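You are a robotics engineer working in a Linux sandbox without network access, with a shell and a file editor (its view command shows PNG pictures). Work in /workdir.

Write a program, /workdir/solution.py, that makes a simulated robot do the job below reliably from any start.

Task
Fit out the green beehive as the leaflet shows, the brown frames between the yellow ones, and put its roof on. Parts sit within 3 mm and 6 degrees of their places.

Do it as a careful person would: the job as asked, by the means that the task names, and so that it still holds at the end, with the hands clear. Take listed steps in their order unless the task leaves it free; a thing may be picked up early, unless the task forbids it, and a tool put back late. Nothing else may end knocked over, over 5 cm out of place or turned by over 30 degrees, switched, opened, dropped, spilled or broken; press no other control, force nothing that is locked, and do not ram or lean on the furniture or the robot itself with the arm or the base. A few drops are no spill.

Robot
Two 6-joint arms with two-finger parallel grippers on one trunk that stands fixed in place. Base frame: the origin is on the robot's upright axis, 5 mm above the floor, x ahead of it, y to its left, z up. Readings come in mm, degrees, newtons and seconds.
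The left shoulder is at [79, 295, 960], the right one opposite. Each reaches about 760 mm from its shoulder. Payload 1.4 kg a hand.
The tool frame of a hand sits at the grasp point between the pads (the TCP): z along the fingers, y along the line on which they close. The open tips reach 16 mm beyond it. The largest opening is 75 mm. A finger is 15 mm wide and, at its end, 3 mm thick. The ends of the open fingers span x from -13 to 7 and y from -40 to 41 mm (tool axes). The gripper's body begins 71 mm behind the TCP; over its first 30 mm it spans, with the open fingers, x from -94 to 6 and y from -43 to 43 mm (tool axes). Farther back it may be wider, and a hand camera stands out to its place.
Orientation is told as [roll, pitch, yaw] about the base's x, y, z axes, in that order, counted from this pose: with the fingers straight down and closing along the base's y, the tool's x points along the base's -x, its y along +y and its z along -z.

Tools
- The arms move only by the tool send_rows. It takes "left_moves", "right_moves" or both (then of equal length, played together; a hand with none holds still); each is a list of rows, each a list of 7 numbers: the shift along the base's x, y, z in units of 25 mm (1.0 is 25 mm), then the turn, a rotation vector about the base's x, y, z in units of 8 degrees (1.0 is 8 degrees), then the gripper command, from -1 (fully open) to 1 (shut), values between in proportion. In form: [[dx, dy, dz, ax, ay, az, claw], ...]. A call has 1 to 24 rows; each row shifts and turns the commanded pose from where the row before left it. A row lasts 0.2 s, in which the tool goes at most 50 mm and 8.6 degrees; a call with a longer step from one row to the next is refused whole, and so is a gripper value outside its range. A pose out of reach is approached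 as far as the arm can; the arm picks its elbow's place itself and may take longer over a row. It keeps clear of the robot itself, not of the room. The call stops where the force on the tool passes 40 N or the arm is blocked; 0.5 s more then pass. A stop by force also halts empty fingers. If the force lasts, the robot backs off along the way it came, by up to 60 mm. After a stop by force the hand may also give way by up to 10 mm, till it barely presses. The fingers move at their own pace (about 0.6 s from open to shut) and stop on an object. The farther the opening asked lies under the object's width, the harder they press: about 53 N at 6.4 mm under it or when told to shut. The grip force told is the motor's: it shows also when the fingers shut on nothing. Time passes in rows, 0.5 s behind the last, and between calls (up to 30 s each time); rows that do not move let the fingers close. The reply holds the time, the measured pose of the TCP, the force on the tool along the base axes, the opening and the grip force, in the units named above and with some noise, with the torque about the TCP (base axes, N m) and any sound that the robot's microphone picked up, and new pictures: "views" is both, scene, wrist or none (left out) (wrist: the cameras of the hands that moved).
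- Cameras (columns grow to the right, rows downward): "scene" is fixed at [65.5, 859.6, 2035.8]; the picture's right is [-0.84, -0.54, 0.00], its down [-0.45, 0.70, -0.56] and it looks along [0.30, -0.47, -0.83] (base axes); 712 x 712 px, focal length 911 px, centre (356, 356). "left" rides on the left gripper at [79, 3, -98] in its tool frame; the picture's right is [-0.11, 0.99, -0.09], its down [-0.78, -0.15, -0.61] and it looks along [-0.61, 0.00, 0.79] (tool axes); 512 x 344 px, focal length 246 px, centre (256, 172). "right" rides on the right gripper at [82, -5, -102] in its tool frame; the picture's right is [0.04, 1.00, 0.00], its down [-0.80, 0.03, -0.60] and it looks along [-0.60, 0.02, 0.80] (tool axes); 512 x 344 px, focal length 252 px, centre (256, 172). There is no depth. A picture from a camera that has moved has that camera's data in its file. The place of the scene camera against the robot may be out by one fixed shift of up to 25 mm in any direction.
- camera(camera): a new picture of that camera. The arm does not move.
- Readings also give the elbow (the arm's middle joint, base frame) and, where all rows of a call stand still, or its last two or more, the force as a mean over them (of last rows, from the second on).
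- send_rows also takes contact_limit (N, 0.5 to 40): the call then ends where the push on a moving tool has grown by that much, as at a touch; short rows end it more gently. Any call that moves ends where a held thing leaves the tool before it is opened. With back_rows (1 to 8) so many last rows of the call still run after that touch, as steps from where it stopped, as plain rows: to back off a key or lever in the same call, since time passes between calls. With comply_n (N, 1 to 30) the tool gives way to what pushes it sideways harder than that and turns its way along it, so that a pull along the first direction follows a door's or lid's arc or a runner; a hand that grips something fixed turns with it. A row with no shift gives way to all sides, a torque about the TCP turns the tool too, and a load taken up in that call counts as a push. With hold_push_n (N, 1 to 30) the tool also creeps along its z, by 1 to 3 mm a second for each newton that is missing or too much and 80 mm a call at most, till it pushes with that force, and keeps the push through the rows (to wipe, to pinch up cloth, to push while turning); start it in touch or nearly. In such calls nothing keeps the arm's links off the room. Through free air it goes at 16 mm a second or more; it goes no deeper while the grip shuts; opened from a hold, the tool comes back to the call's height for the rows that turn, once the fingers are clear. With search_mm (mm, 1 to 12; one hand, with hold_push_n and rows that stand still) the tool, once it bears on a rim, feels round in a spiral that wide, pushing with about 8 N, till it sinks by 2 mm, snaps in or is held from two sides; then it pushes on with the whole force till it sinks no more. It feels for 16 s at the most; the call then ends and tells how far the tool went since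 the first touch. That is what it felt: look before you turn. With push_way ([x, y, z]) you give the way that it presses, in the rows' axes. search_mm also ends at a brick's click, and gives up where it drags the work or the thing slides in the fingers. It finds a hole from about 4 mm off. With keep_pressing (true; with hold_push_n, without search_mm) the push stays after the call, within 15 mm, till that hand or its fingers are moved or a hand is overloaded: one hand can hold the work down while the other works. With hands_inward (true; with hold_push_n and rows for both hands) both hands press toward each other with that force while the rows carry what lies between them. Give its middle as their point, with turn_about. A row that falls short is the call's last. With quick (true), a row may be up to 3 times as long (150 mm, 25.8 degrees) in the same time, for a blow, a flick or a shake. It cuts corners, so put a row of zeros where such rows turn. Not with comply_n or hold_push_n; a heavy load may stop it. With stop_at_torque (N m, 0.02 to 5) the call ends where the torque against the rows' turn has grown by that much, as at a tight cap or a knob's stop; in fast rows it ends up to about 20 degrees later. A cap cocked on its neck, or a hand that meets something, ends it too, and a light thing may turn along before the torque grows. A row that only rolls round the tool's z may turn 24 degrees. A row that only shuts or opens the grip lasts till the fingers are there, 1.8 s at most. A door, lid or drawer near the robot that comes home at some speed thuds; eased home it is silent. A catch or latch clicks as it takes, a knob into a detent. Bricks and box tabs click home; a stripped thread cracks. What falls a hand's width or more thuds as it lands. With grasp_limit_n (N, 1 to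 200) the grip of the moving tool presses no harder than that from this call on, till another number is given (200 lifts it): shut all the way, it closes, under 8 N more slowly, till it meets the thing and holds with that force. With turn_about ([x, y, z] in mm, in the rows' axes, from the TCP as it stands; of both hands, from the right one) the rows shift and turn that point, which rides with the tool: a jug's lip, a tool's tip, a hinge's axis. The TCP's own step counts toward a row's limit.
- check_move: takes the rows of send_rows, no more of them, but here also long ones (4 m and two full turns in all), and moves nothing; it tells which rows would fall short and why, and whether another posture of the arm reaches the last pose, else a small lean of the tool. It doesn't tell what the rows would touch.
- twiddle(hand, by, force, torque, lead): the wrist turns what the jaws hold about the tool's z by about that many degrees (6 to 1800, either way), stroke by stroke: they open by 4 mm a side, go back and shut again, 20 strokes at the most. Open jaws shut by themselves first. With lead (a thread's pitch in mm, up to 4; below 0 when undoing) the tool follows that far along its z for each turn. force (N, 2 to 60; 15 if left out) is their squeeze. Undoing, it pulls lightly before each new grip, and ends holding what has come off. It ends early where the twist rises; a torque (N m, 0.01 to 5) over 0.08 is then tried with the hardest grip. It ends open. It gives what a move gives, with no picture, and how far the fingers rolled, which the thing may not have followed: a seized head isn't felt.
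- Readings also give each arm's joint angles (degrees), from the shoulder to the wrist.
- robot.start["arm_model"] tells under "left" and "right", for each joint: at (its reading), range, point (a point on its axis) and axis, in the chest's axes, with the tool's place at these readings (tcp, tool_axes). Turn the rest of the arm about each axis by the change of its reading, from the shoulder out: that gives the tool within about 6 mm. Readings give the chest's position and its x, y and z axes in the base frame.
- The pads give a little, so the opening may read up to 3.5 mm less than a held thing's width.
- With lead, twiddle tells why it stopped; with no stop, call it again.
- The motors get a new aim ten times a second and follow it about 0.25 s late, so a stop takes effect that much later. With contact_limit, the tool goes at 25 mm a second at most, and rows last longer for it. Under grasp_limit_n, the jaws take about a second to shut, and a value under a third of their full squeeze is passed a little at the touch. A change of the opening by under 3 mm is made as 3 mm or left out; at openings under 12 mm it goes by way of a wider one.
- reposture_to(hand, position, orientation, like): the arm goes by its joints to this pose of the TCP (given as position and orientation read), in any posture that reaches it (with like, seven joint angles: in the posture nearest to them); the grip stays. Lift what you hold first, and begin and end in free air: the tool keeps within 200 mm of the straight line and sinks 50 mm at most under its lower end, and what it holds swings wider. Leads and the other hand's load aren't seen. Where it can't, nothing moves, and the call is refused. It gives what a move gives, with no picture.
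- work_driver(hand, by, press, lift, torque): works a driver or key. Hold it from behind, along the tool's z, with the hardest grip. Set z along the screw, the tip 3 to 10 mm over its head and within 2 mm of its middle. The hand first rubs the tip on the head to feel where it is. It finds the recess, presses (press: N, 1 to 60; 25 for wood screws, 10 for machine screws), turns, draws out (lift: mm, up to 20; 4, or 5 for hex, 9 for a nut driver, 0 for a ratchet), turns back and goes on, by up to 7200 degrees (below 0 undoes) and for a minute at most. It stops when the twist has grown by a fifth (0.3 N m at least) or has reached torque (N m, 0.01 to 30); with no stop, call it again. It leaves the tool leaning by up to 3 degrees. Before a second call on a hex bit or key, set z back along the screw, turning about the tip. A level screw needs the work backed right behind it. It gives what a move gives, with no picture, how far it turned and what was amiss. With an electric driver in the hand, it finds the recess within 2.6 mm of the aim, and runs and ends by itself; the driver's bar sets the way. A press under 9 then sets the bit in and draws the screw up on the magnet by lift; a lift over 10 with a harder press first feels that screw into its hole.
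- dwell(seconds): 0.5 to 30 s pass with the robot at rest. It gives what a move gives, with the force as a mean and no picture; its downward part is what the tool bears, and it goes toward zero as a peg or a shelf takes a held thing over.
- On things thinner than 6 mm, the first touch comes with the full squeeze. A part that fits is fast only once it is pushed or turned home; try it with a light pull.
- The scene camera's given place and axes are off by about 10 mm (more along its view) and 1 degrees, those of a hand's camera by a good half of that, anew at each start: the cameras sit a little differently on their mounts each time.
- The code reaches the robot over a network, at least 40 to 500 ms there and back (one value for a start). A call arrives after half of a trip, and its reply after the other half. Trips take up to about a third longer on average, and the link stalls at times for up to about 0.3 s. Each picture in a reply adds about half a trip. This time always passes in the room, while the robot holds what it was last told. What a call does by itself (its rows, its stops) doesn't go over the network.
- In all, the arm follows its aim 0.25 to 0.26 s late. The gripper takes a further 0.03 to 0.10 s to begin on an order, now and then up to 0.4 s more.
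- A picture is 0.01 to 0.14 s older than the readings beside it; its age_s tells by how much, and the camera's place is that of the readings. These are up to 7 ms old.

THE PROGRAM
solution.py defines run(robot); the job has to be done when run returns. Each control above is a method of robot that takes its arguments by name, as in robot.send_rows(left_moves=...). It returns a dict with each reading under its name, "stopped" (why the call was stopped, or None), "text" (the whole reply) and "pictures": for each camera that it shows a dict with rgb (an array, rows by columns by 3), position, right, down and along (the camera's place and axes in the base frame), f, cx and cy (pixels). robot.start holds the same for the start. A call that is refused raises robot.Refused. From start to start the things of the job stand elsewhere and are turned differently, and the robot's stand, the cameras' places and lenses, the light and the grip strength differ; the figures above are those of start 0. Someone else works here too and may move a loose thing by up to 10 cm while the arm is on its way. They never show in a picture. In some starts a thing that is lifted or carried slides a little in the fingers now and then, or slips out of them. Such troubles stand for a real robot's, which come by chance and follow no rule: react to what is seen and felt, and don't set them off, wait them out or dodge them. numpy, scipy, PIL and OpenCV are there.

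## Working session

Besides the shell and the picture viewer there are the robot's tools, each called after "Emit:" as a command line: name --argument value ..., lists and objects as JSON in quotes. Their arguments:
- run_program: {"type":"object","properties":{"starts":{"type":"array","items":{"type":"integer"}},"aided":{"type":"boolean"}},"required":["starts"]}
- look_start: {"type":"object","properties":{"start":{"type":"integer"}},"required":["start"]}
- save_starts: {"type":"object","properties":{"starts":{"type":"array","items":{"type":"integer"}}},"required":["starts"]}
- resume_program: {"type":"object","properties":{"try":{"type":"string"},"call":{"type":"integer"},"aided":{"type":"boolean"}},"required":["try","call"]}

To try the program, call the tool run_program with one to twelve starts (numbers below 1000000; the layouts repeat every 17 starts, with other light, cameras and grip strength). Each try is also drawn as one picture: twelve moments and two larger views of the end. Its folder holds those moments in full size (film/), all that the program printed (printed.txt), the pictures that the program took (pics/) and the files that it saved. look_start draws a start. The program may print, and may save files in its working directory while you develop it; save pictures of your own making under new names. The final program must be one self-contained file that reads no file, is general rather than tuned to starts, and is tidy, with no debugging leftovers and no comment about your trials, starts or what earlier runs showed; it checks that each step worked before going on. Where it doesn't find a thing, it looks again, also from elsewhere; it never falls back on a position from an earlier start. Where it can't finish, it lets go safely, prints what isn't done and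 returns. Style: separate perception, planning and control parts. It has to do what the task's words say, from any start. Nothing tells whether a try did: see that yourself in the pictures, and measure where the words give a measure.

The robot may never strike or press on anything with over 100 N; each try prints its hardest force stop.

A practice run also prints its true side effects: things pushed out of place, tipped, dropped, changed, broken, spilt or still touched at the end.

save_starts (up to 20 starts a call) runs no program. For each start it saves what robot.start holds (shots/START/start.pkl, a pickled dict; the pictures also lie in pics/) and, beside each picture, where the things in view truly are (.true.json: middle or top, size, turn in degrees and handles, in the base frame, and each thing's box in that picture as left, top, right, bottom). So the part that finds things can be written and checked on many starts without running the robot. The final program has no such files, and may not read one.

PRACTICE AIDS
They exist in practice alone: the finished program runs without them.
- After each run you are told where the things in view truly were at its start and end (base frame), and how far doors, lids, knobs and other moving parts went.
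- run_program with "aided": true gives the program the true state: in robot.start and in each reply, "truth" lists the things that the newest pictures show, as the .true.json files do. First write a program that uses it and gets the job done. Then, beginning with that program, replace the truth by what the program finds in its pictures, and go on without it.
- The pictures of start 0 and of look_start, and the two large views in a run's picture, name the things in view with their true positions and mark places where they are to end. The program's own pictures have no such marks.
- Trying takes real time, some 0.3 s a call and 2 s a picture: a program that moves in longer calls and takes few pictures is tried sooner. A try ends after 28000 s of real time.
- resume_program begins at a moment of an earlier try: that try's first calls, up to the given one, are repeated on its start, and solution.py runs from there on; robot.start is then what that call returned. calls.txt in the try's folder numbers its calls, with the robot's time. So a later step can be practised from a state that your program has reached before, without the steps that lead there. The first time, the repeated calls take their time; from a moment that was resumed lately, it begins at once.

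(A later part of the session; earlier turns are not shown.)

```bash
cd /workdir && mkdir -p tmp && python3 -c "
import cv2, numpy as np
ims=[cv2.imread(f'shots/{i}/pics/000_scene.png') for i in range(17)]
for k in range(0,17,6):
    sub=ims[k:k+6]
    while len(sub)<6: sub.append(np.zeros_like(ims[0]))
    for j,s in enumerate(sub): cv2.putText(s,str(k+j),(10,30),0,1,(0,255,255),2)
    cv2.imwrite(f'tmp/m{k//6}.png',np.vstack([np.hstack(sub[:3]),np.hstack(sub[3:])]))
"
python3 -c "
import json,pickle
for i in range(17):
    d=pickle.load(open(f'/workdir/shots/{i}/start.pkl','rb'))
    print('---',i, d['left_position'], d['right_position'], d['pictures']['scene']['position'], d['pictures']['scene']['f'])
    seen={}
    for c in ['scene','left','right']:
        for t in json.load(open(f'/workdir/shots/{i}/pics/000_{c}.true.json'))['things']:
            seen[(t['name'],tuple(t['centre']))]=t
    for k in sorted(seen):
        t=seen[k]; print('  %-16s'%t['name'],t['centre'],t['size'],t['yaw'],t['tilt'],t['foot_top_z'], {a:b for a,b in t.items() if a not in ('name','centre','size','yaw','tilt','foot_top_z','box')} or '')
"
```

```text
--- 0 [326.4, 222.2, 1003.0] [298.5, -402.0, 999.9] [  65.5  859.6 2035.8] 911.3
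  brood frame      [667.0, -84.0, 810.0] [19.0, 128.0, 110.0] 131.0 0 [756.0, 865.0] 
  brood frame      [693.0, -114.0, 810.0] [19.0, 128.0, 110.0] -49.0 0 [756.0, 865.0] 
  cell plug        [358.0, 66.0, 748.0] [32.0, 32.0, 26.0] -65.0 0 [735.0, 761.0] 
  cork float       [387.0, 362.0, 774.0] [40.0, 95.0, 79.0] -70.0 0 [735.0, 814.0] 
  crown board      [502.0, -210.0, 748.0] [237.0, 128.0, 27.0] -85.0 0 [735.0, 762.0] 
  entrance slide   [567.0, 350.0, 772.0] [41.0, 25.0, 62.0] -8.0 1 [741.0, 803.0] 
  feed bung        [371.0, 12.0, 748.0] [41.0, 41.0, 26.0] -106.0 0 [735.0, 761.0] 
  hive box         [517.0, 131.0, 809.0] [254.0, 178.0, 148.0] -81.0 0 [735.0, 883.0] 
  hive roof        [384.0, 508.0, 767.0] [271.0, 163.0, 64.0] 0.0 0 [735.0, 799.0] 
  honey frame      [744.0, -174.0, 810.0] [19.0, 128.0, 110.0] -49.0 0 [756.0, 865.0] 
  honey frame      [770.0, -204.0, 810.0] [19.0, 128.0, 110.0] -49.0 0 [756.0, 865.0] 
  landing board    [340.0, 141.0, 746.0] [72.0, 54.0, 23.0] -91.0 0 [735.0, 758.0] 
  queen excluder   [719.0, -144.0, 805.0] [12.0, 128.0, 121.0] 131.0 0 [744.0, 865.0] 
  slide holder     [538.0, 360.0, 750.0] [122.0, 51.0, 29.0] -8.0 0 [735.0, 764.0] 
  syrup feeder     [315.0, 261.0, 778.0] [50.0, 128.0, 87.0] -166.0 0 [735.0, 822.0] 
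  vent slide       [511.0, 360.0, 772.0] [41.0, 25.0, 62.0] 152.0 1 [741.0, 803.0] 
--- 1 [270.7, 448.1, 1004.6] [252.4, -478.5, 1005.9] [ 183.7   86.3 1885.7] 546.2
  brood frame      [499.0, -223.0, 814.0] [19.0, 128.0, 110.0] -73.0 0 [759.0, 869.0] 
  brood frame      [511.0, -261.0, 814.0] [19.0, 128.0, 110.0] 108.0 0 [759.0, 869.0] 
  cell plug        [418.0, -129.0, 752.0] [32.0, 32.0, 26.0] -93.0 0 [739.0, 764.0] 
  cork float       [459.0, 168.0, 778.0] [40.0, 95.0, 79.0] -104.0 0 [739.0, 817.0] 
  crown board      [325.0, -347.0, 752.0] [237.0, 128.0, 27.0] -107.0 0 [739.0, 766.0] 
  entrance slide   [344.0, 95.0, 775.0] [41.0, 25.0, 62.0] -99.0 1 [744.0, 806.0] 
  feed bung        [351.0, -11.0, 752.0] [41.0, 41.0, 26.0] -99.0 0 [739.0, 764.0] 
  frame rest       [523.0, -298.0, 799.0] [201.0, 133.0, 121.0] -72.0 0 [739.0, 860.0] 
  hive box         [589.0, -38.0, 813.0] [254.0, 178.0, 148.0] -102.0 0 [739.0, 887.0] 
  hive roof        [575.0, 321.0, 771.0] [271.0, 163.0, 64.0] -5.0 0 [739.0, 803.0] 
  honey frame      [535.0, -336.0, 814.0] [19.0, 128.0, 110.0] 108.0 0 [759.0, 869.0] 
  honey frame      [547.0, -373.0, 814.0] [19.0, 128.0, 110.0] 108.0 0 [759.0, 869.0] 
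  landing board    [419.0, 33.0, 750.0] [72.0, 54.0, 23.0] -128.0 0 [739.0, 761.0] 
  queen excluder   [523.0, -298.0, 808.0] [12.0, 128.0, 121.0] 108.0 0 [748.0, 869.0] 
  syrup feeder     [612.0, 168.0, 782.0] [50.0, 128.0, 87.0] -88.0 0 [739.0, 826.0] 
  vent slide       [353.0, 157.0, 775.0] [41.0, 25.0, 62.0] -99.0 1 [744.0, 806.0] 
--- 2 [296.2, 406.3, 1000.7] [215.3, -515.8, 1003.4] [ 181.    50.1 1933.4] 574.1
  brood frame      [454.0, -494.0, 812.0] [19.0, 134.0, 114.0] 80.0 0 [755.0, 869.0] 
  brood frame      [483.0, -332.0, 812.0] [19.0, 134.0, 114.0] 80.0 0 [755.0, 869.0] 
  cell plug        [326.0, -230.0, 747.0] [33.0, 33.0, 27.0] -131.0 0 [733.0, 760.0] 
  cork float       [473.0, 120.0, 774.0] [42.0, 99.0, 82.0] -98.0 0 [733.0, 815.0] 
  crown board      [291.0, -411.0, 747.0] [247.0, 134.0, 28.0] -95.0 0 [733.0, 761.0] 
  entrance slide   [659.0, 52.0, 771.0] [43.0, 26.0, 65.0] -36.0 1 [739.0, 804.0] 
  feed bung        [366.0, -142.0, 747.0] [43.0, 43.0, 27.0] -109.0 0 [733.0, 760.0] 
  frame rest       [468.0, -413.0, 796.0] [209.0, 138.0, 126.0] -100.0 0 [733.0, 860.0] 
  hive box         [528.0, -132.0, 810.0] [264.0, 186.0, 154.0] -101.0 0 [733.0, 888.0] 
  hive roof        [627.0, 247.0, 767.0] [283.0, 169.0, 67.0] -14.0 0 [733.0, 800.0] 
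  honey frame      [461.0, -453.0, 812.0] [19.0, 134.0, 114.0] 80.0 0 [755.0, 869.0] 
  honey frame      [475.0, -373.0, 812.0] [19.0, 134.0, 114.0] 80.0 0 [755.0, 869.0] 
  landing board    [331.0, -25.0, 745.0] [76.0, 56.0, 24.0] -101.0 0 [733.0, 757.0] 
  queen excluder   [468.0, -413.0, 806.0] [13.0, 134.0, 126.0] 80.0 0 [743.0, 869.0] 
  syrup feeder     [384.0, 155.0, 779.0] [52.0, 134.0, 91.0] 156.0 0 [733.0, 824.0] 
  vent slide       [606.0, 90.0, 771.0] [43.0, 26.0, 65.0] -36.0 1 [739.0, 804.0] 
--- 3 [244.8, 481.2, 1030.0] [281.4, -439.8, 996.5] [ 182.   -69.9 1898.1] 599.8
  brood frame      [534.0, -346.0, 805.0] [18.0, 126.0, 108.0] -99.0 0 [751.0, 859.0] 
  brood frame      [552.0, -231.0, 805.0] [18.0, 126.0, 108.0] 81.0 0 [751.0, 859.0] 
  cell plug        [321.0, -6.0, 743.0] [32.0, 32.0, 25.0] -85.0 0 [730.0, 756.0] 
  cork float       [304.0, 218.0, 769.0] [40.0, 94.0, 77.0] -167.0 0 [730.0, 808.0] 
  crown board      [371.0, -301.0, 744.0] [233.0, 126.0, 27.0] -87.0 0 [730.0, 757.0] 
  entrance slide   [525.0, 301.0, 767.0] [41.0, 24.0, 61.0] -20.0 0 [736.0, 798.0] 
  feed bung        [383.0, 23.0, 743.0] [41.0, 41.0, 25.0] -98.0 0 [730.0, 756.0] 
  frame rest       [546.0, -269.0, 790.0] [198.0, 131.0, 119.0] -99.0 0 [730.0, 850.0] 
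  hive box         [561.0, 63.0, 803.0] [250.0, 175.0, 146.0] -90.0 0 [730.0, 876.0] 
  hive roof        [431.0, 419.0, 762.0] [267.0, 160.0, 63.0] 5.0 0 [730.0, 794.0] 
  honey frame      [540.0, -308.0, 805.0] [18.0, 126.0, 108.0] -99.0 0 [751.0, 859.0] 
  honey frame      [558.0, -193.0, 805.0] [18.0, 126.0, 108.0] 81.0 0 [751.0, 859.0] 
  landing board    [314.0, 86.0, 742.0] [71.0, 53.0, 22.0] -98.0 0 [730.0, 753.0] 
  queen excluder   [546.0, -269.0, 799.0] [12.0, 126.0, 119.0] 81.0 0 [739.0, 859.0] 
  syrup feeder     [419.0, 237.0, 773.0] [49.0, 126.0, 86.0] 137.0 0 [730.0, 816.0] 
  vent slide       [591.0, 304.0, 767.0] [41.0, 24.0, 61.0] -179.0 0 [736.0, 798.0] 
--- 4 [306.2, 133.5, 1002.3] [300.4, -146.7, 1028.6] [ -40.8 -732.  1270.1] 761.5
  brood frame      [501.0, -316.0, 809.0] [18.0, 126.0, 108.0] -117.0 0 [755.0, 863.0] 
  brood frame      [519.0, -281.0, 809.0] [18.0, 126.0, 108.0] -117.0 0 [755.0, 863.0] 
  cell plug        [386.0, -9.0, 747.0] [32.0, 32.0, 25.0] -115.0 0 [734.0, 760.0] 
  cork float       [465.0, 191.0, 773.0] [40.0, 94.0, 77.0] -83.0 0 [734.0, 812.0] 
  crown board      [302.0, -307.0, 748.0] [233.0, 126.0, 26.0] -98.0 0 [735.0, 761.0] 
  entrance slide   [345.0, 189.0, 771.0] [41.0, 24.0, 61.0] -106.0 0 [741.0, 802.0] 
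  feed bung        [307.0, -59.0, 747.0] [41.0, 41.0, 25.0] -85.0 0 [734.0, 760.0] 
  hive box         [547.0, -77.0, 807.0] [249.0, 175.0, 145.0] -69.0 0 [734.0, 880.0] 
  hive roof        [568.0, 373.0, 766.0] [267.0, 160.0, 63.0] -9.0 0 [735.0, 798.0] 
  honey frame      [449.0, -419.0, 809.0] [18.0, 126.0, 108.0] -117.0 0 [755.0, 863.0] 
  honey frame      [466.0, -385.0, 809.0] [18.0, 126.0, 108.0] -117.0 0 [755.0, 863.0] 
  landing board    [412.0, 94.0, 746.0] [71.0, 53.0, 22.0] -111.0 0 [734.0, 757.0] 
  queen excluder   [484.0, -350.0, 803.0] [12.0, 126.0, 119.0] 63.0 0 [744.0, 863.0] 
  slide holder     [359.0, 214.0, 749.0] [114.0, 48.0, 30.0] -106.0 0 [734.0, 764.0] 
  syrup feeder     [603.0, 197.0, 777.0] [49.0, 126.0, 85.0] -119.0 0 [735.0, 820.0] 
  vent slide       [361.0, 243.0, 771.0] [41.0, 24.0, 61.0] -106.0 0 [741.0, 802.0] 
--- 5 [277.8, 434.1, 997.2] [237.4, -486.2, 1000.0] [-139.7 1152.3 1410.8] 778.8
  brood frame      [490.0, -352.0, 806.0] [18.0, 123.0, 105.0] 86.0 0 [754.0, 859.0] 
  brood frame      [498.0, -239.0, 806.0] [18.0, 123.0, 105.0] 86.0 0 [754.0, 859.0] 
  cell plug        [294.0, -134.0, 746.0] [31.0, 31.0, 25.0] -97.0 0 [734.0, 759.0] 
  cork float       [454.0, 164.0, 772.0] [39.0, 91.0, 75.0] -112.0 0 [734.0, 809.0] 
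  crown board      [307.0, -350.0, 747.0] [227.0, 123.0, 26.0] -111.0 0 [734.0, 760.0] 
  entrance slide   [339.0, 117.0, 770.0] [40.0, 24.0, 59.0] 105.0 1 [740.0, 800.0] 
  feed bung        [342.0, -175.0, 746.0] [40.0, 40.0, 25.0] -116.0 0 [734.0, 759.0] 
  hive box         [564.0, -67.0, 805.0] [243.0, 170.0, 142.0] -86.0 0 [734.0, 876.0] 
  hive roof        [544.0, 320.0, 765.0] [260.0, 156.0, 61.0] 3.0 0 [734.0, 795.0] 
  honey frame      [487.0, -389.0, 806.0] [18.0, 123.0, 105.0] 86.0 0 [754.0, 859.0] 
  honey frame      [496.0, -277.0, 806.0] [18.0, 123.0, 105.0] 86.0 0 [754.0, 859.0] 
  landing board    [370.0, -16.0, 745.0] [69.0, 52.0, 22.0] -65.0 0 [734.0, 756.0] 
  queen excluder   [493.0, -314.0, 801.0] [12.0, 123.0, 116.0] 86.0 0 [743.0, 859.0] 
  slide holder     [348.0, 146.0, 749.0] [118.0, 49.0, 30.0] -99.0 0 [734.0, 764.0] 
  syrup feeder     [582.0, 127.0, 776.0] [48.0, 123.0, 83.0] -83.0 0 [734.0, 817.0] 
  vent slide       [355.0, 164.0, 770.0] [40.0, 24.0, 59.0] 81.0 1 [740.0, 800.0] 
--- 6 [305.5, 244.1, 1025.7] [296.6, -406.6, 992.8] [-103.4 1273.4 1491.4] 978.1
  brood frame      [619.0, -154.0, 801.0] [18.0, 121.0, 103.0] -117.0 0 [750.0, 853.0] 
  brood frame      [636.0, -121.0, 801.0] [18.0, 121.0, 103.0] 63.0 0 [750.0, 853.0] 
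  cell plug        [444.0, -39.0, 742.0] [30.0, 30.0, 24.0] -95.0 0 [730.0, 755.0] 
  cork float       [603.0, 422.0, 767.0] [38.0, 90.0, 74.0] 126.0 0 [730.0, 804.0] 
  crown board      [469.0, -202.0, 743.0] [224.0, 121.0, 25.0] -77.0 0 [730.0, 756.0] 
  entrance slide   [341.0, 251.0, 765.0] [39.0, 23.0, 59.0] 113.0 1 [736.0, 795.0] 
  feed bung        [381.0, -13.0, 742.0] [39.0, 39.0, 24.0] -130.0 0 [730.0, 755.0] 
  hive box         [520.0, 150.0, 800.0] [239.0, 168.0, 140.0] -59.0 0 [730.0, 870.0] 
  hive roof        [442.0, 544.0, 760.0] [256.0, 153.0, 61.0] 36.0 0 [730.0, 791.0] 
  honey frame      [669.0, -55.0, 801.0] [18.0, 121.0, 103.0] 63.0 0 [750.0, 853.0] 
  honey frame      [686.0, -22.0, 801.0] [18.0, 121.0, 103.0] -117.0 0 [750.0, 853.0] 
  landing board    [348.0, 155.0, 741.0] [68.0, 51.0, 21.0] -75.0 0 [730.0, 752.0] 
  queen excluder   [653.0, -88.0, 796.0] [12.0, 121.0, 114.0] 63.0 0 [739.0, 853.0] 
  slide holder     [329.0, 271.0, 744.0] [113.0, 47.0, 28.0] -68.0 0 [730.0, 758.0] 
  syrup feeder     [446.0, 363.0, 771.0] [47.0, 121.0, 82.0] 79.0 0 [730.0, 812.0] 
  vent slide       [314.0, 296.0, 765.0] [39.0, 23.0, 59.0] -68.0 0 [736.0, 795.0] 
--- 7 [279.0, 439.6, 1010.5] [238.9, -481.1, 1012.6] [-383.8 -469.2 1326.3] 704.9
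  brood frame      [489.0, -436.0, 820.0] [19.0, 130.0, 111.0] 72.0 0 [764.0, 876.0] 
  brood frame      [513.0, -360.0, 820.0] [19.0, 130.0, 111.0] 72.0 0 [764.0, 876.0] 
  cell plug        [291.0, -95.0, 757.0] [33.0, 33.0, 26.0] -117.0 0 [743.0, 770.0] 
  cork float       [617.0, 146.0, 783.0] [41.0, 97.0, 80.0] 94.0 0 [743.0, 823.0] 
  crown board      [304.0, -356.0, 757.0] [240.0, 130.0, 27.0] -98.0 0 [743.0, 771.0] 
  entrance slide   [423.0, 168.0, 781.0] [42.0, 25.0, 63.0] -180.0 0 [749.0, 812.0] 
  feed bung        [362.0, -182.0, 757.0] [42.0, 42.0, 26.0] -62.0 0 [743.0, 770.0] 
  frame rest       [501.0, -398.0, 805.0] [204.0, 134.0, 123.0] -108.0 0 [743.0, 866.0] 
  hive box         [540.0, -38.0, 819.0] [257.0, 181.0, 150.0] -97.0 0 [743.0, 894.0] 
  hive roof        [513.0, 320.0, 776.0] [275.0, 165.0, 65.0] 3.0 0 [744.0, 809.0] 
  honey frame      [476.0, -474.0, 820.0] [19.0, 130.0, 111.0] 72.0 0 [764.0, 876.0] 
  honey frame      [525.0, -322.0, 820.0] [19.0, 130.0, 111.0] 72.0 0 [764.0, 876.0] 
  landing board    [338.0, 6.0, 755.0] [74.0, 55.0, 23.0] -104.0 0 [743.0, 767.0] 
  queen excluder   [501.0, -398.0, 814.0] [13.0, 130.0, 123.0] 72.0 0 [753.0, 876.0] 
  syrup feeder     [346.0, 140.0, 788.0] [50.0, 130.0, 88.0] 176.0 0 [743.0, 832.0] 
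  vent slide       [488.0, 168.0, 781.0] [42.0, 25.0, 63.0] -180.0 0 [749.0, 812.0] 
--- 8 [285.4, 430.9, 1014.0] [238.4, -490.8, 1013.8] [ 358.6  304.5 1814.5] 731.9
  brood frame      [514.0, -461.0, 823.0] [19.0, 133.0, 114.0] -90.0 0 [766.0, 880.0] 
  brood frame      [514.0, -421.0, 823.0] [19.0, 133.0, 114.0] 90.0 0 [766.0, 880.0] 
  cell plug        [405.0, -124.0, 758.0] [33.0, 33.0, 27.0] -90.0 0 [745.0, 772.0] 
  cork float       [466.0, 176.0, 786.0] [42.0, 99.0, 82.0] -104.0 0 [745.0, 826.0] 
  crown board      [334.0, -340.0, 759.0] [246.0, 133.0, 28.0] -108.0 0 [745.0, 773.0] 
  entrance slide   [362.0, 118.0, 783.0] [43.0, 26.0, 65.0] -94.0 1 [751.0, 816.0] 
  feed bung        [304.0, -101.0, 758.0] [43.0, 43.0, 27.0] -98.0 0 [745.0, 772.0] 
  frame rest       [515.0, -380.0, 808.0] [209.0, 138.0, 126.0] -90.0 0 [745.0, 871.0] 
  hive box         [554.0, -62.0, 822.0] [264.0, 185.0, 154.0] -106.0 0 [745.0, 899.0] 
  hive roof        [609.0, 297.0, 778.0] [282.0, 169.0, 67.0] -13.0 0 [745.0, 811.0] 
  honey frame      [515.0, -339.0, 823.0] [19.0, 133.0, 114.0] 90.0 0 [766.0, 880.0] 
  honey frame      [515.0, -298.0, 823.0] [19.0, 133.0, 114.0] -90.0 0 [766.0, 880.0] 
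  landing board    [386.0, -31.0, 757.0] [75.0, 56.0, 24.0] -119.0 0 [745.0, 768.0] 
  queen excluder   [515.0, -380.0, 817.0] [13.0, 133.0, 126.0] 90.0 0 [754.0, 880.0] 
  syrup feeder     [609.0, 127.0, 790.0] [52.0, 133.0, 90.0] -96.0 0 [745.0, 835.0] 
  vent slide       [367.0, 180.0, 783.0] [43.0, 26.0, 65.0] -94.0 0 [751.0, 816.0] 
--- 9 [286.2, 424.5, 1017.4] [282.7, -176.9, 1018.4] [ 302.1 1738.1 1377.9] 978.1
  brood frame      [469.0, -452.0, 826.0] [19.0, 131.0, 112.0] 76.0 0 [770.0, 882.0] 
  brood frame      [508.0, -296.0, 826.0] [19.0, 131.0, 112.0] 76.0 0 [770.0, 882.0] 
  cell plug        [271.0, -201.0, 762.0] [33.0, 33.0, 26.0] -110.0 0 [749.0, 775.0] 
  cork float       [329.0, 158.0, 789.0] [41.0, 97.0, 80.0] 171.0 0 [749.0, 829.0] 
  crown board      [293.0, -385.0, 763.0] [242.0, 131.0, 27.0] -101.0 0 [749.0, 776.0] 
  entrance slide   [470.0, 178.0, 787.0] [42.0, 25.0, 63.0] -1.0 0 [755.0, 818.0] 
  feed bung        [337.0, -74.0, 762.0] [42.0, 42.0, 26.0] -128.0 0 [749.0, 775.0] 
  frame rest       [488.0, -374.0, 811.0] [205.0, 135.0, 123.0] -104.0 0 [749.0, 872.0] 
  hive box         [550.0, -103.0, 824.0] [258.0, 181.0, 151.0] -98.0 0 [749.0, 900.0] 
  hive roof        [500.0, 346.0, 782.0] [276.0, 166.0, 65.0] -22.0 0 [749.0, 814.0] 
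  honey frame      [479.0, -413.0, 826.0] [19.0, 131.0, 112.0] 76.0 0 [770.0, 882.0] 
  honey frame      [498.0, -335.0, 826.0] [19.0, 131.0, 112.0] 76.0 0 [770.0, 882.0] 
  landing board    [317.0, 31.0, 761.0] [74.0, 55.0, 23.0] -136.0 0 [749.0, 772.0] 
  queen excluder   [488.0, -374.0, 820.0] [13.0, 131.0, 123.0] -105.0 0 [758.0, 882.0] 
  syrup feeder     [609.0, 170.0, 793.0] [51.0, 131.0, 89.0] -102.0 0 [749.0, 838.0] 
  vent slide       [414.0, 179.0, 787.0] [42.0, 25.0, 63.0] -1.0 0 [755.0, 818.0] 
--- 10 [291.2, 410.8, 1005.6] [219.3, -503.5, 1003.5] [ 613.5  897.5 1352.5] 827.8
  brood frame      [528.0, -457.0, 811.0] [18.0, 126.0, 108.0] 109.0 0 [757.0, 865.0] 
  brood frame      [541.0, -493.0, 811.0] [18.0, 126.0, 108.0] 109.0 0 [757.0, 865.0] 
  cell plug        [370.0, -234.0, 750.0] [32.0, 32.0, 25.0] -63.0 0 [737.0, 762.0] 
  cork float       [451.0, 123.0, 776.0] [40.0, 94.0, 77.0] -97.0 0 [737.0, 814.0] 
  crown board      [315.0, -383.0, 750.0] [233.0, 126.0, 26.0] -91.0 0 [737.0, 763.0] 
  entrance slide   [348.0, 94.0, 773.0] [41.0, 24.0, 61.0] -102.0 1 [743.0, 804.0] 
  feed bung        [309.0, -139.0, 750.0] [41.0, 41.0, 25.0] -92.0 0 [737.0, 762.0] 
  frame rest       [515.0, -420.0, 796.0] [197.0, 130.0, 119.0] -71.0 0 [737.0, 856.0] 
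  hive box         [526.0, -90.0, 810.0] [249.0, 175.0, 145.0] -105.0 0 [737.0, 882.0] 
  hive roof        [521.0, 297.0, 769.0] [266.0, 160.0, 63.0] -30.0 0 [737.0, 800.0] 
  honey frame      [489.0, -348.0, 811.0] [18.0, 126.0, 108.0] 109.0 0 [757.0, 865.0] 
  honey frame      [502.0, -384.0, 811.0] [18.0, 126.0, 108.0] 109.0 0 [757.0, 865.0] 
  landing board    [317.0, -2.0, 748.0] [71.0, 53.0, 22.0] -106.0 0 [737.0, 759.0] 
  queen excluder   [515.0, -420.0, 806.0] [12.0, 126.0, 119.0] 109.0 0 [746.0, 865.0] 
  syrup feeder     [605.0, 106.0, 780.0] [49.0, 126.0, 85.0] -98.0 0 [737.0, 822.0] 
  vent slide       [360.0, 150.0, 773.0] [41.0, 24.0, 61.0] -102.0 0 [743.0, 804.0] 
--- 11 [285.6, 429.1, 1007.3] [235.4, -494.0, 1010.3] [  42.8  861.6 1091.1] 655.9
  brood frame      [486.0, -451.0, 818.0] [19.0, 131.0, 112.0] 57.0 0 [762.0, 874.0] 
  brood frame      [552.0, -350.0, 818.0] [19.0, 131.0, 112.0] 57.0 0 [762.0, 874.0] 
  cell plug        [356.0, -154.0, 754.0] [33.0, 33.0, 26.0] -99.0 0 [741.0, 767.0] 
  cork float       [367.0, 93.0, 781.0] [41.0, 97.0, 80.0] -21.0 0 [741.0, 821.0] 
  crown board      [305.0, -343.0, 755.0] [242.0, 131.0, 28.0] -106.0 0 [741.0, 768.0] 
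  entrance slide   [452.0, 174.0, 778.0] [42.0, 25.0, 63.0] 146.0 0 [746.0, 810.0] 
  feed bung        [336.0, -74.0, 754.0] [42.0, 42.0, 26.0] -97.0 0 [741.0, 767.0] 
  frame rest       [508.0, -418.0, 803.0] [205.0, 135.0, 124.0] -123.0 0 [741.0, 865.0] 
  hive box         [570.0, -90.0, 816.0] [259.0, 182.0, 151.0] -94.0 0 [741.0, 892.0] 
  hive roof        [623.0, 298.0, 774.0] [277.0, 166.0, 66.0] -27.0 0 [741.0, 806.0] 
  honey frame      [464.0, -485.0, 818.0] [19.0, 131.0, 112.0] 57.0 0 [762.0, 874.0] 
  honey frame      [530.0, -384.0, 818.0] [19.0, 131.0, 112.0] -123.0 0 [762.0, 874.0] 
  landing board    [415.0, -5.0, 752.0] [74.0, 55.0, 23.0] -98.0 0 [741.0, 764.0] 
  queen excluder   [508.0, -418.0, 812.0] [13.0, 131.0, 124.0] 57.0 0 [750.0, 874.0] 
  syrup feeder     [689.0, 107.0, 785.0] [51.0, 131.0, 89.0] -111.0 0 [741.0, 830.0] 
  vent slide       [500.0, 142.0, 778.0] [42.0, 25.0, 63.0] 146.0 0 [746.0, 810.0] 
--- 12 [282.3, 180.7, 1009.3] [280.0, -432.7, 1007.9] [-157.9   24.5 2194.4] 902.5
  brood frame      [607.0, -185.0, 817.0] [19.0, 130.0, 111.0] 111.0 0 [762.0, 872.0] 
  brood frame      [650.0, -296.0, 817.0] [19.0, 130.0, 111.0] -69.0 0 [762.0, 872.0] 
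  cell plug        [306.0, 15.0, 754.0] [32.0, 32.0, 26.0] -87.0 0 [741.0, 767.0] 
  cork float       [535.0, 312.0, 781.0] [41.0, 96.0, 79.0] 81.0 0 [741.0, 820.0] 
  crown board      [412.0, -230.0, 754.0] [239.0, 130.0, 27.0] -77.0 0 [741.0, 768.0] 
  entrance slide   [284.0, 216.0, 778.0] [42.0, 25.0, 63.0] -79.0 1 [747.0, 810.0] 
  feed bung        [312.0, -90.0, 754.0] [42.0, 42.0, 26.0] -116.0 0 [741.0, 767.0] 
  hive box         [522.0, 79.0, 816.0] [256.0, 180.0, 149.0] -73.0 0 [741.0, 890.0] 
  hive roof        [432.0, 514.0, 773.0] [274.0, 164.0, 65.0] 17.0 0 [741.0, 806.0] 
  honey frame      [593.0, -148.0, 817.0] [19.0, 130.0, 111.0] 111.0 0 [762.0, 872.0] 
  honey frame      [635.0, -259.0, 817.0] [19.0, 130.0, 111.0] -69.0 0 [762.0, 872.0] 
  landing board    [329.0, 104.0, 752.0] [73.0, 54.0, 23.0] -85.0 0 [741.0, 764.0] 
  queen excluder   [621.0, -222.0, 811.0] [13.0, 130.0, 122.0] 111.0 0 [750.0, 872.0] 
  slide holder     [284.0, 248.0, 755.0] [127.0, 53.0, 29.0] -79.0 0 [741.0, 769.0] 
  syrup feeder     [384.0, 273.0, 785.0] [50.0, 130.0, 88.0] 72.0 0 [741.0, 829.0] 
  vent slide       [273.0, 278.0, 778.0] [42.0, 25.0, 63.0] -79.0 1 [747.0, 810.0] 
--- 13 [279.0, 282.1, 1000.6] [398.7, -298.3, 884.8] [ 100.1   -4.4 1870. ] 749.7
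  brood frame      [575.0, -6.0, 807.0] [18.0, 121.0, 103.0] 134.0 0 [755.0, 858.0] 
  brood frame      [652.0, -86.0, 807.0] [18.0, 121.0, 103.0] 134.0 0 [755.0, 858.0] 
  cell plug        [294.0, 18.0, 748.0] [30.0, 30.0, 24.0] -68.0 0 [736.0, 760.0] 
  cork float       [350.0, 340.0, 773.0] [38.0, 89.0, 74.0] -80.0 0 [736.0, 809.0] 
  crown board      [436.0, -172.0, 748.0] [223.0, 121.0, 25.0] -65.0 0 [736.0, 761.0] 
  entrance slide   [448.0, 374.0, 771.0] [39.0, 23.0, 58.0] -166.0 0 [741.0, 800.0] 
  feed bung        [407.0, -17.0, 748.0] [39.0, 39.0, 24.0] -95.0 0 [736.0, 760.0] 
  hive box         [470.0, 195.0, 805.0] [238.0, 167.0, 139.0] -70.0 0 [736.0, 875.0] 
  hive roof        [318.0, 467.0, 766.0] [255.0, 153.0, 60.0] 15.0 0 [736.0, 796.0] 
  honey frame      [601.0, -32.0, 807.0] [18.0, 121.0, 103.0] 134.0 0 [755.0, 858.0] 
  honey frame      [677.0, -113.0, 807.0] [18.0, 121.0, 103.0] 134.0 0 [755.0, 858.0] 
  landing board    [324.0, 97.0, 746.0] [68.0, 51.0, 21.0] -91.0 0 [736.0, 757.0] 
  queen excluder   [626.0, -59.0, 801.0] [12.0, 121.0, 114.0] 134.0 0 [744.0, 858.0] 
  slide holder     [478.0, 376.0, 750.0] [119.0, 49.0, 28.0] -166.0 0 [736.0, 764.0] 
  syrup feeder     [247.0, 282.0, 776.0] [47.0, 121.0, 82.0] 15.0 0 [736.0, 817.0] 
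  vent slide       [506.0, 388.0, 771.0] [39.0, 23.0, 58.0] -166.0 0 [741.0, 800.0] 
--- 14 [290.3, 416.7, 1006.4] [226.9, -505.7, 1009.5] [ 111.5  388.  2176.6] 817.8
  brood frame      [471.0, -489.0, 814.0] [18.0, 121.0, 104.0] -101.0 0 [762.0, 866.0] 
  brood frame      [492.0, -379.0, 814.0] [18.0, 121.0, 104.0] 79.0 0 [762.0, 866.0] 
  cell plug        [280.0, -176.0, 754.0] [30.0, 30.0, 24.0] -85.0 0 [742.0, 767.0] 
  cork float       [501.0, 201.0, 779.0] [38.0, 90.0, 74.0] -122.0 0 [742.0, 817.0] 
  crown board      [294.0, -402.0, 755.0] [224.0, 121.0, 25.0] -100.0 0 [742.0, 768.0] 
  entrance slide   [368.0, 93.0, 777.0] [39.0, 24.0, 59.0] -102.0 2 [747.0, 807.0] 
  feed bung        [327.0, -124.0, 754.0] [39.0, 39.0, 24.0] -118.0 0 [742.0, 767.0] 
  frame rest       [485.0, -415.0, 799.0] [190.0, 125.0, 115.0] -101.0 0 [742.0, 857.0] 
  hive box         [539.0, -72.0, 812.0] [240.0, 168.0, 140.0] -85.0 0 [742.0, 882.0] 
  hive roof        [634.0, 286.0, 772.0] [257.0, 154.0, 61.0] -28.0 0 [742.0, 803.0] 
  honey frame      [478.0, -452.0, 814.0] [18.0, 121.0, 104.0] -101.0 0 [762.0, 866.0] 
  honey frame      [499.0, -342.0, 814.0] [18.0, 121.0, 104.0] 79.0 0 [762.0, 866.0] 
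  landing board    [337.0, -37.0, 753.0] [69.0, 51.0, 22.0] -100.0 0 [742.0, 764.0] 
  queen excluder   [485.0, -415.0, 808.0] [12.0, 121.0, 115.0] 79.0 0 [751.0, 866.0] 
  syrup feeder     [617.0, 106.0, 783.0] [47.0, 121.0, 82.0] -87.0 0 [742.0, 824.0] 
  vent slide       [381.0, 154.0, 777.0] [39.0, 24.0, 59.0] -102.0 1 [748.0, 807.0] 
--- 15 [279.9, 435.4, 990.7] [308.5, -140.8, 998.2] [ 252.4  122.4 1942.8] 716.4
  brood frame      [454.0, -434.0, 798.0] [17.0, 115.0, 98.0] 80.0 0 [749.0, 847.0] 
  brood frame      [478.0, -294.0, 798.0] [17.0, 115.0, 98.0] 80.0 0 [749.0, 847.0] 
  cell plug        [304.0, -177.0, 742.0] [29.0, 29.0, 23.0] -106.0 0 [730.0, 754.0] 
  cork float       [593.0, 129.0, 766.0] [36.0, 85.0, 71.0] -105.0 0 [730.0, 801.0] 
  crown board      [269.0, -345.0, 742.0] [213.0, 115.0, 24.0] -152.0 0 [730.0, 754.0] 
  entrance slide   [477.0, 186.0, 764.0] [37.0, 22.0, 56.0] -125.0 2 [736.0, 792.0] 
  feed bung        [335.0, -70.0, 742.0] [37.0, 37.0, 23.0] -133.0 0 [730.0, 754.0] 
  frame rest       [466.0, -364.0, 785.0] [180.0, 119.0, 109.0] -100.0 0 [730.0, 839.0] 
  hive box         [521.0, -52.0, 797.0] [228.0, 160.0, 133.0] -143.0 0 [730.0, 863.0] 
  hive roof        [719.0, 221.0, 759.0] [243.0, 146.0, 58.0] -34.0 0 [730.0, 788.0] 
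  honey frame      [460.0, -399.0, 798.0] [17.0, 115.0, 98.0] 80.0 0 [749.0, 847.0] 
  honey frame      [472.0, -329.0, 798.0] [17.0, 115.0, 98.0] 80.0 0 [749.0, 847.0] 
  landing board    [378.0, 20.0, 741.0] [65.0, 48.0, 20.0] -124.0 0 [730.0, 751.0] 
  queen excluder   [466.0, -364.0, 793.0] [11.0, 115.0, 109.0] 80.0 0 [739.0, 847.0] 
  syrup feeder     [694.0, 21.0, 769.0] [45.0, 115.0, 78.0] -141.0 0 [730.0, 808.0] 
  vent slide       [442.0, 135.0, 764.0] [37.0, 22.0, 56.0] -125.0 1 [736.0, 792.0] 
--- 16 [317.6, 232.8, 1013.0] [400.7, -295.9, 884.6] [ -12.2  501.8 2212.5] 807.4
  brood frame      [704.0, -35.0, 818.0] [17.0, 116.0, 99.0] 83.0 0 [769.0, 868.0] 
  brood frame      [708.0, 0.0, 818.0] [17.0, 116.0, 99.0] 83.0 0 [769.0, 868.0] 
  cell plug        [369.0, 50.0, 762.0] [29.0, 29.0, 23.0] -85.0 0 [750.0, 773.0] 
  cork float       [370.0, 393.0, 785.0] [37.0, 86.0, 71.0] -89.0 0 [750.0, 821.0] 
  crown board      [488.0, -131.0, 762.0] [214.0, 116.0, 24.0] -65.0 0 [750.0, 774.0] 
  entrance slide   [318.0, 237.0, 784.0] [37.0, 22.0, 56.0] -84.0 0 [756.0, 812.0] 
  feed bung        [389.0, -2.0, 762.0] [37.0, 37.0, 23.0] -32.0 0 [750.0, 773.0] 
  hive box         [523.0, 147.0, 817.0] [229.0, 161.0, 134.0] -63.0 0 [750.0, 884.0] 
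  hive roof        [413.0, 567.0, 779.0] [245.0, 147.0, 58.0] 18.0 0 [750.0, 808.0] 
  honey frame      [692.0, -141.0, 818.0] [17.0, 116.0, 99.0] 83.0 0 [769.0, 868.0] 
  honey frame      [696.0, -106.0, 818.0] [17.0, 116.0, 99.0] 83.0 0 [769.0, 868.0] 
  landing board    [365.0, 127.0, 760.0] [66.0, 49.0, 21.0] -64.0 0 [750.0, 770.0] 
  queen excluder   [700.0, -70.0, 813.0] [11.0, 116.0, 110.0] 83.0 0 [758.0, 868.0] 
  slide holder     [320.0, 267.0, 763.0] [116.0, 48.0, 27.0] -84.0 0 [750.0, 777.0] 
  syrup feeder     [529.0, 362.0, 789.0] [45.0, 116.0, 79.0] -87.0 0 [750.0, 829.0] 
  vent slide       [312.0, 295.0, 784.0] [37.0, 22.0, 56.0] -84.0 0 [756.0, 812.0] 
```

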